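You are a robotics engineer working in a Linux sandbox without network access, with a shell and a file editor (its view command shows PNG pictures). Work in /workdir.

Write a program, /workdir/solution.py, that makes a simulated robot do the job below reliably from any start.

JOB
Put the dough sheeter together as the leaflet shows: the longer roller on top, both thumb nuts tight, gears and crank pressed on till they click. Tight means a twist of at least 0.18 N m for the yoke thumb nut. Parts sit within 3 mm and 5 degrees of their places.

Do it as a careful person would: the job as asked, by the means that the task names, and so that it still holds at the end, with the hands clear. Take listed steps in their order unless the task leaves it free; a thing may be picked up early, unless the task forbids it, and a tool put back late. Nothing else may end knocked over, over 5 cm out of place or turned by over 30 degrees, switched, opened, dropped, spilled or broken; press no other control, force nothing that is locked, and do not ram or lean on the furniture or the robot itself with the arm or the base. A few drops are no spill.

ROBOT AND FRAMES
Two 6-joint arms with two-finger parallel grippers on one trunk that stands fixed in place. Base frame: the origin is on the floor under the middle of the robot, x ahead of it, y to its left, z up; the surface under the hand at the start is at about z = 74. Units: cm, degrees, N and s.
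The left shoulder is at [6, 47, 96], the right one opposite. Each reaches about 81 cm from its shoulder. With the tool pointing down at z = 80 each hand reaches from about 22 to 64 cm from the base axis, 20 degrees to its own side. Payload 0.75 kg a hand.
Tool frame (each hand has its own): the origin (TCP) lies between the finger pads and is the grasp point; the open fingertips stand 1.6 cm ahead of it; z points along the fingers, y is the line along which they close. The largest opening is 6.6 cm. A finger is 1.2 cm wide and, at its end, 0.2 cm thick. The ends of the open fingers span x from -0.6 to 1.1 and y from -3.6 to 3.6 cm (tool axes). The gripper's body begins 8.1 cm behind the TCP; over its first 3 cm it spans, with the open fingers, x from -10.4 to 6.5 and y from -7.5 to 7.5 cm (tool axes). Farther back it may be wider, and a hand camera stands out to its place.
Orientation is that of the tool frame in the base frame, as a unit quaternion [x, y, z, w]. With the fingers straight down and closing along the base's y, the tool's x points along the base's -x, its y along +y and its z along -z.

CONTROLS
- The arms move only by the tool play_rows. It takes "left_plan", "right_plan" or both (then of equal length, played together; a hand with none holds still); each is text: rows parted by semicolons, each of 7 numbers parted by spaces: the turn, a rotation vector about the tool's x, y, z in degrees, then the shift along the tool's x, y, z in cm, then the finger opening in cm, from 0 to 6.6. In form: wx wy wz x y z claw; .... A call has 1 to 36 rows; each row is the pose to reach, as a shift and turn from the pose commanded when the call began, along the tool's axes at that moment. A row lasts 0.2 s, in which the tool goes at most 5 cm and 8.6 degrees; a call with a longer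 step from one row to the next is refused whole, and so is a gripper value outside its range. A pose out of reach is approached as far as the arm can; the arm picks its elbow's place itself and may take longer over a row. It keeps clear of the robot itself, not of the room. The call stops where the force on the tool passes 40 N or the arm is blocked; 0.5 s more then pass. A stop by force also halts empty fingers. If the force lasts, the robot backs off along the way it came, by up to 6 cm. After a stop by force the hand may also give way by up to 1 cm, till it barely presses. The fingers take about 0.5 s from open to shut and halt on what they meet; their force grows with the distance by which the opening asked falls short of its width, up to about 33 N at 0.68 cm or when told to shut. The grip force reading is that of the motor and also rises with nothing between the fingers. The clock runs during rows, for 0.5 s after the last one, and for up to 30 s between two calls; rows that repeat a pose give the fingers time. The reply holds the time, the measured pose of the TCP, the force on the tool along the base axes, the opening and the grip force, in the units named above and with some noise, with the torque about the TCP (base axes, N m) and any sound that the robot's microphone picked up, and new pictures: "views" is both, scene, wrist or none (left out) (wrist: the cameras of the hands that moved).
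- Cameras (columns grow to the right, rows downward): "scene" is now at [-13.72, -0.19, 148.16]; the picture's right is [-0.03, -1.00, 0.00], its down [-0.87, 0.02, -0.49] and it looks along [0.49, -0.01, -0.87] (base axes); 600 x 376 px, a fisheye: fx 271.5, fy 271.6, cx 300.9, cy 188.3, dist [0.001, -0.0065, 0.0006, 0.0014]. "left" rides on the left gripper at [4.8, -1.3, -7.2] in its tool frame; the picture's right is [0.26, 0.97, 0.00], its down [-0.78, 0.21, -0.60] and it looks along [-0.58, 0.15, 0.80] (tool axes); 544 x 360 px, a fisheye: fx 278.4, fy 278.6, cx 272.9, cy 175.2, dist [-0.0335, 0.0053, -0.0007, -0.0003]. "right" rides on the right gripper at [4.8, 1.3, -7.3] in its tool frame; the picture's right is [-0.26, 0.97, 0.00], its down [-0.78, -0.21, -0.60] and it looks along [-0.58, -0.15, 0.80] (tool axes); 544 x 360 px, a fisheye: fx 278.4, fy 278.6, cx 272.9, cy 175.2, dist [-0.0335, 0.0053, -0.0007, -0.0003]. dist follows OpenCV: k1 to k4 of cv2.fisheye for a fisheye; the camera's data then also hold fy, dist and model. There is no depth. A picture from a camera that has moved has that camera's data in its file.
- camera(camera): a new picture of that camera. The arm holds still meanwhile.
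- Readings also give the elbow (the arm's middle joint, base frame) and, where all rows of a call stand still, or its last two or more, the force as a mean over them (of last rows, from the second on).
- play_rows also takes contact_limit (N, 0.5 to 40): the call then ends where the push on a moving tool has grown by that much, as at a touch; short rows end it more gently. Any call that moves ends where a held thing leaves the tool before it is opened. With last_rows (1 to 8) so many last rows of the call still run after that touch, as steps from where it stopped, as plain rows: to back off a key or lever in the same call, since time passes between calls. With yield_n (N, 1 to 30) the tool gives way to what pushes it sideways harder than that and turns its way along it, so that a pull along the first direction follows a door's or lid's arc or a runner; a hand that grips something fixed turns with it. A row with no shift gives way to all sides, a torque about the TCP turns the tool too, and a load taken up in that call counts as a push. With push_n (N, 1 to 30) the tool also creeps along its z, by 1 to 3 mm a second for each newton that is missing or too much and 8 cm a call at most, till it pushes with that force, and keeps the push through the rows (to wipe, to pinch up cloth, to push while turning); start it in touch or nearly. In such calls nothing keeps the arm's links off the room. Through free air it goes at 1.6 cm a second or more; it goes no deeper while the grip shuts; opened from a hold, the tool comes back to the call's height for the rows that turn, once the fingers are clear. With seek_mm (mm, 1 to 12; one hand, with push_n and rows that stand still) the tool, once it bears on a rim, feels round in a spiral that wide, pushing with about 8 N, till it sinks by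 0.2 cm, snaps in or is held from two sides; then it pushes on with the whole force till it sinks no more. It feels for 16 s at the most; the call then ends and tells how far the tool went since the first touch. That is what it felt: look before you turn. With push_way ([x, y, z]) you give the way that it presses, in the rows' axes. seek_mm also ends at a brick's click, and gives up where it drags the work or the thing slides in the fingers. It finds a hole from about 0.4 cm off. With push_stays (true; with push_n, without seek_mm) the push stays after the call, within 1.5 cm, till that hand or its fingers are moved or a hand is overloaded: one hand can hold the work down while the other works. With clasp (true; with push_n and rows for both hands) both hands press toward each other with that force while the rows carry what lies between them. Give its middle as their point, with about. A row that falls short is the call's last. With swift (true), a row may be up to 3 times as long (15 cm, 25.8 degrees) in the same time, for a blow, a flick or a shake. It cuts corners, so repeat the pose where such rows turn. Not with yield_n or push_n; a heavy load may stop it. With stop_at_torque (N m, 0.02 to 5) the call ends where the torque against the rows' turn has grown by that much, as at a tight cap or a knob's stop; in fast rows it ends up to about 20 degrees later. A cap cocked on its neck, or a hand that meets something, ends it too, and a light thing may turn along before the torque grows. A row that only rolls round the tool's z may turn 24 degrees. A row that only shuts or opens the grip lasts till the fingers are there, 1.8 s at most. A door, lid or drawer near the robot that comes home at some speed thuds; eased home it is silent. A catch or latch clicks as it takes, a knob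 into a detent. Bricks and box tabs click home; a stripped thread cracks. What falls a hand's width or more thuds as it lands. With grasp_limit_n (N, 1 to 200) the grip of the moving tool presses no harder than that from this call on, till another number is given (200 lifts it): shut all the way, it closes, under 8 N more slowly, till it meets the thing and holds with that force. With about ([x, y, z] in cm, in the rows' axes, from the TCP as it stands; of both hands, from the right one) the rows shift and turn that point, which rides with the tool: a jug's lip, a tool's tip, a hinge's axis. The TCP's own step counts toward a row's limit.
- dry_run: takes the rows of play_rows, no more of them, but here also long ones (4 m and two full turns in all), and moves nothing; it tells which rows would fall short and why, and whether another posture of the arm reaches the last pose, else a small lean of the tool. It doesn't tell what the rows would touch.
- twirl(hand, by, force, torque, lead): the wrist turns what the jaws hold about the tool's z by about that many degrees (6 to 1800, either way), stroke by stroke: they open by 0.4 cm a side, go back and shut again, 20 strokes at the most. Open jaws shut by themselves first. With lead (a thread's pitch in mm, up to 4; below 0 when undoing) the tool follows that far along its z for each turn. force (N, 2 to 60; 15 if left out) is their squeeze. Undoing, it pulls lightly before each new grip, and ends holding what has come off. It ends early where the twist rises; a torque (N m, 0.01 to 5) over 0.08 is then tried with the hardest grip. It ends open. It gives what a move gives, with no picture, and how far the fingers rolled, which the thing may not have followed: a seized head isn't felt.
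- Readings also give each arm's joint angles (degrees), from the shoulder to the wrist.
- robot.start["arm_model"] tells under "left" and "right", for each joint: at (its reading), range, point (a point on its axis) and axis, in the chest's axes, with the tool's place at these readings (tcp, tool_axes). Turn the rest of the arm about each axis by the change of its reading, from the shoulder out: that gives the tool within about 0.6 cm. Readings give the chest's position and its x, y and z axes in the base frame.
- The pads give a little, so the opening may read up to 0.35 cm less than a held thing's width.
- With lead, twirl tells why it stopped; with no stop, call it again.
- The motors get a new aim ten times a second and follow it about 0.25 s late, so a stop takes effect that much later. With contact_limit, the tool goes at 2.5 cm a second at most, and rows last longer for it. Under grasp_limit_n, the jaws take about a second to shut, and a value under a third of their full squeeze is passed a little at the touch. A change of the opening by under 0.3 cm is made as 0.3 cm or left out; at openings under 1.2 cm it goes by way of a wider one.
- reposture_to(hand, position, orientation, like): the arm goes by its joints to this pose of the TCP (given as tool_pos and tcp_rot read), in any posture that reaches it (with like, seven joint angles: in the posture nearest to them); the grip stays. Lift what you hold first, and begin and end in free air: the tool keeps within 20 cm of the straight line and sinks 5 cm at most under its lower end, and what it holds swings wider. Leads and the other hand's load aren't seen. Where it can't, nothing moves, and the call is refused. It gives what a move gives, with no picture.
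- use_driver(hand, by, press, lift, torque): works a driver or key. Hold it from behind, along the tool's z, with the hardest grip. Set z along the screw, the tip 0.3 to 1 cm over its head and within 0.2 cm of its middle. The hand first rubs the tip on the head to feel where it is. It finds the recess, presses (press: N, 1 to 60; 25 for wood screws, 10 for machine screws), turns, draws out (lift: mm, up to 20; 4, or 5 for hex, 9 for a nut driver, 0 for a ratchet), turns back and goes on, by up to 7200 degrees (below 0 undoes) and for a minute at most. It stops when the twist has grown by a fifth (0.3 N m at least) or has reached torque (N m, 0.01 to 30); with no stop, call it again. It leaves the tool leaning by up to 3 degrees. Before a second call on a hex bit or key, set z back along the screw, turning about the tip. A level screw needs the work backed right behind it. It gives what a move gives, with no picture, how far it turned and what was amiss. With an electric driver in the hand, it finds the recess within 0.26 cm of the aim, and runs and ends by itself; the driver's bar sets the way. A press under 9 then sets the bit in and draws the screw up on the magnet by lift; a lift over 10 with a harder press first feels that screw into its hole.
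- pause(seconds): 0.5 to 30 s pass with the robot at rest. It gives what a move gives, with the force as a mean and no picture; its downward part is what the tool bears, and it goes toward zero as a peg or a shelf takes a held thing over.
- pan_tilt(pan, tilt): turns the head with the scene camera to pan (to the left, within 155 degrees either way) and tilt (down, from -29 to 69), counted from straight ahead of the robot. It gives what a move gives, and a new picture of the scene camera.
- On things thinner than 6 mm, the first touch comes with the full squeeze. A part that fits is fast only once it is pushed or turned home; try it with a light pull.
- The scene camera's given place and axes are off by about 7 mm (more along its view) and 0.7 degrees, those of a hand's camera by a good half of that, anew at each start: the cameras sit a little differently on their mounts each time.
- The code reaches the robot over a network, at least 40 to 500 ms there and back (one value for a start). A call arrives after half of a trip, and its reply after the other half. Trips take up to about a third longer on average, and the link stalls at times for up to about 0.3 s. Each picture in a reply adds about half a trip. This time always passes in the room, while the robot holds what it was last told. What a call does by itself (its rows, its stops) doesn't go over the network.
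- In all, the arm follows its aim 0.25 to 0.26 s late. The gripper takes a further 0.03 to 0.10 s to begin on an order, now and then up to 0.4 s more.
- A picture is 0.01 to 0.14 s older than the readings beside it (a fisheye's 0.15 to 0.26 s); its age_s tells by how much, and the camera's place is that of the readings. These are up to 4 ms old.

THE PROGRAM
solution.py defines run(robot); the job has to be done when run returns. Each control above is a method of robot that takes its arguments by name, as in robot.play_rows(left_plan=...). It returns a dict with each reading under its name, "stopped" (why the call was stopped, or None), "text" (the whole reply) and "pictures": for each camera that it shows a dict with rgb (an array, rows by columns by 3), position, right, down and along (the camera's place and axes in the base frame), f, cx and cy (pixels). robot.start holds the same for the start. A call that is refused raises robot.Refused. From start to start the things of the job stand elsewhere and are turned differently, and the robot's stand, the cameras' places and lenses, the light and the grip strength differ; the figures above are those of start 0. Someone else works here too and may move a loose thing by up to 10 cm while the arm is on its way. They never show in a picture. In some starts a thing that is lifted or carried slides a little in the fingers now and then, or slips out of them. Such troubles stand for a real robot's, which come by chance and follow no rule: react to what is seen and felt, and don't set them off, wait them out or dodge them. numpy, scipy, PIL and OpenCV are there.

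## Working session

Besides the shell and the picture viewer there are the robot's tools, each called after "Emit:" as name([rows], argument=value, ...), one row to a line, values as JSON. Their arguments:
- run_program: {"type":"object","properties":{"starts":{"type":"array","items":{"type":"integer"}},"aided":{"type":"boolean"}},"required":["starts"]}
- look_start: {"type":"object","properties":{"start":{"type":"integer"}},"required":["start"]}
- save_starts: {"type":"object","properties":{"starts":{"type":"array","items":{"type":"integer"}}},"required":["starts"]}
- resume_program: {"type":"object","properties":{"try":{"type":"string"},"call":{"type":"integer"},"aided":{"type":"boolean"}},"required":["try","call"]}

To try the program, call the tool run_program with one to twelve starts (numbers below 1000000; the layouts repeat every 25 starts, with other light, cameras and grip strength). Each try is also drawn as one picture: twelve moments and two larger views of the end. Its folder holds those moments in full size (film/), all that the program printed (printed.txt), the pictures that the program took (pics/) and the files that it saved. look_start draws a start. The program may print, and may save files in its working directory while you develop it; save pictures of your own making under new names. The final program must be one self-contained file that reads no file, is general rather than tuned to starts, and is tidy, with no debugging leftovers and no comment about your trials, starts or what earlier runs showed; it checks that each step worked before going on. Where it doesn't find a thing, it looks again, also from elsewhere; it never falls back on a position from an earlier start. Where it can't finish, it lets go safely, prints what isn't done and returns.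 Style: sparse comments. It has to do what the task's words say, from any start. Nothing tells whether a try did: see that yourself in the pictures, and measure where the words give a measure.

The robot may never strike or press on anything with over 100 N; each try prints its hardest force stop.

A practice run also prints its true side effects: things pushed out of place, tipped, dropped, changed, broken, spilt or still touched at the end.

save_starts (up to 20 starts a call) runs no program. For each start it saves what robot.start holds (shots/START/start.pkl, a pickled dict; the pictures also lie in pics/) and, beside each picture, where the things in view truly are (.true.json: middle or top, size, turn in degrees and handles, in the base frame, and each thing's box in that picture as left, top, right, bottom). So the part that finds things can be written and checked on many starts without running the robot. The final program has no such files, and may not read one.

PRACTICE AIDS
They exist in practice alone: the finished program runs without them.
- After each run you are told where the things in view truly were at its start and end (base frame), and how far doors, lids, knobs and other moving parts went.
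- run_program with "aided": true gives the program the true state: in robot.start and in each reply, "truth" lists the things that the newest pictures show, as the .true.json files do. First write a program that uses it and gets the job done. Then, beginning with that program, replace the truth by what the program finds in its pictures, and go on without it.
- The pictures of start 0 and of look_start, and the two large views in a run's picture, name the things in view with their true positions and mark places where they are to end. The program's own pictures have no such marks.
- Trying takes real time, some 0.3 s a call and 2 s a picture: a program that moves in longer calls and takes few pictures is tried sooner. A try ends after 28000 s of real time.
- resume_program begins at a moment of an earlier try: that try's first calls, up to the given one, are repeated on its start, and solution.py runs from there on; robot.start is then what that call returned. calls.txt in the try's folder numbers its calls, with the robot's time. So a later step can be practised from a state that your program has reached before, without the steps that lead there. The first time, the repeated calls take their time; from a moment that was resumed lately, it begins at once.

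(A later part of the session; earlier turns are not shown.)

View /workdir/tmp/a.png

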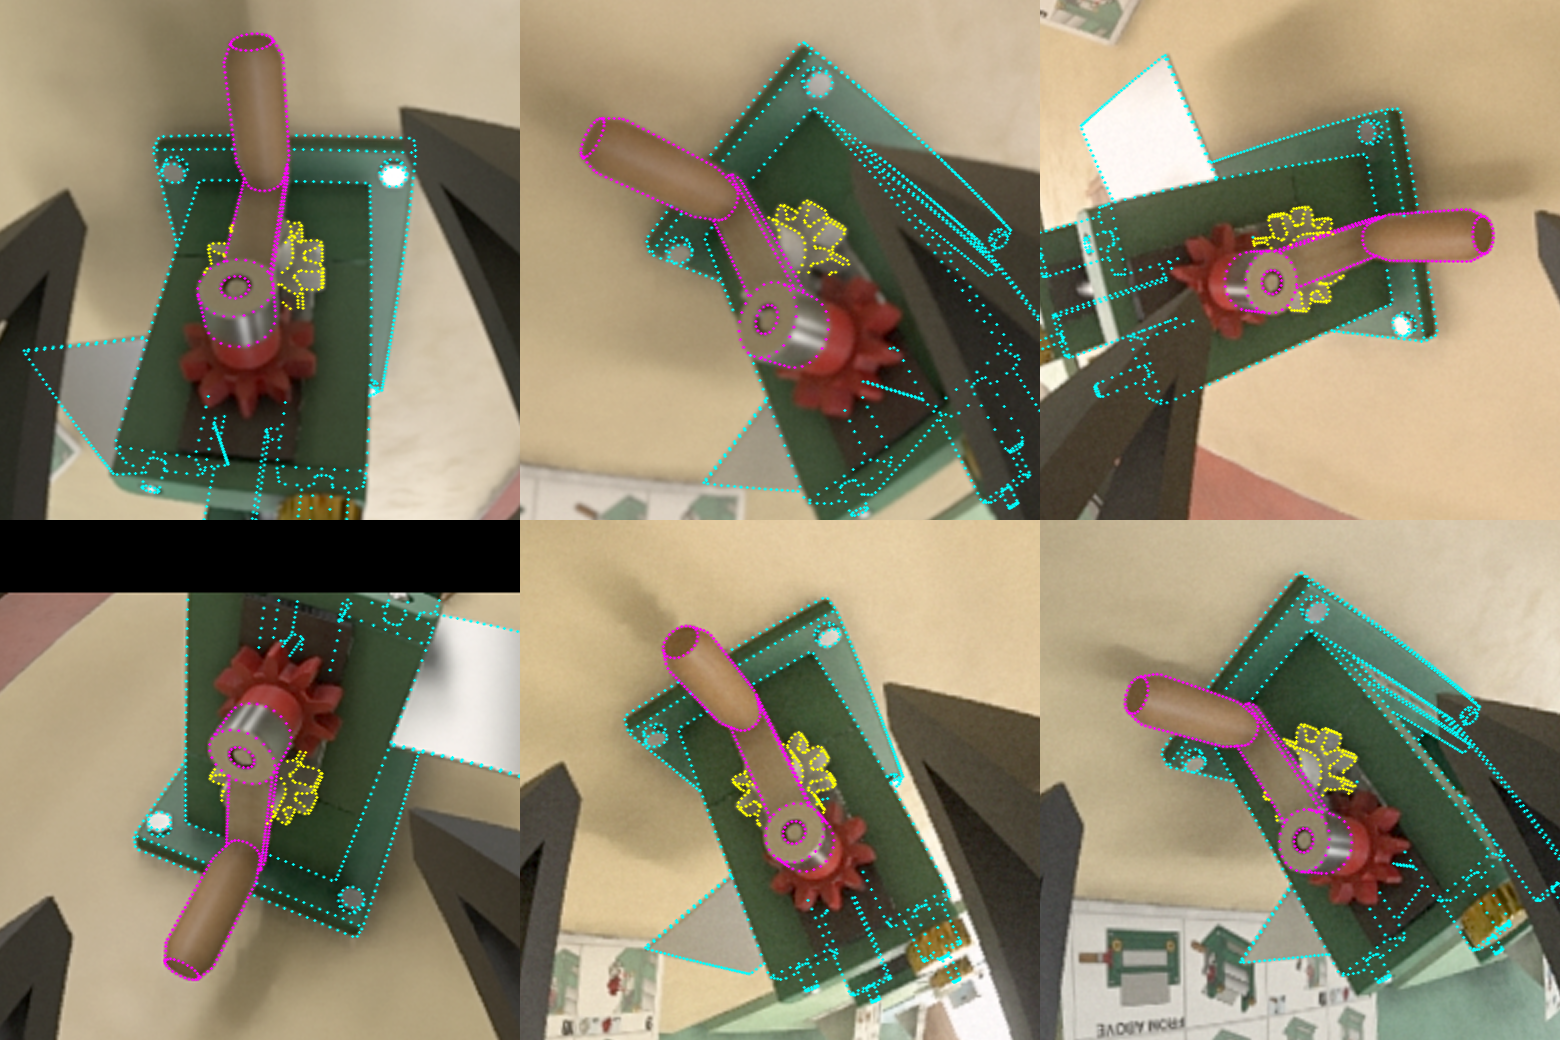

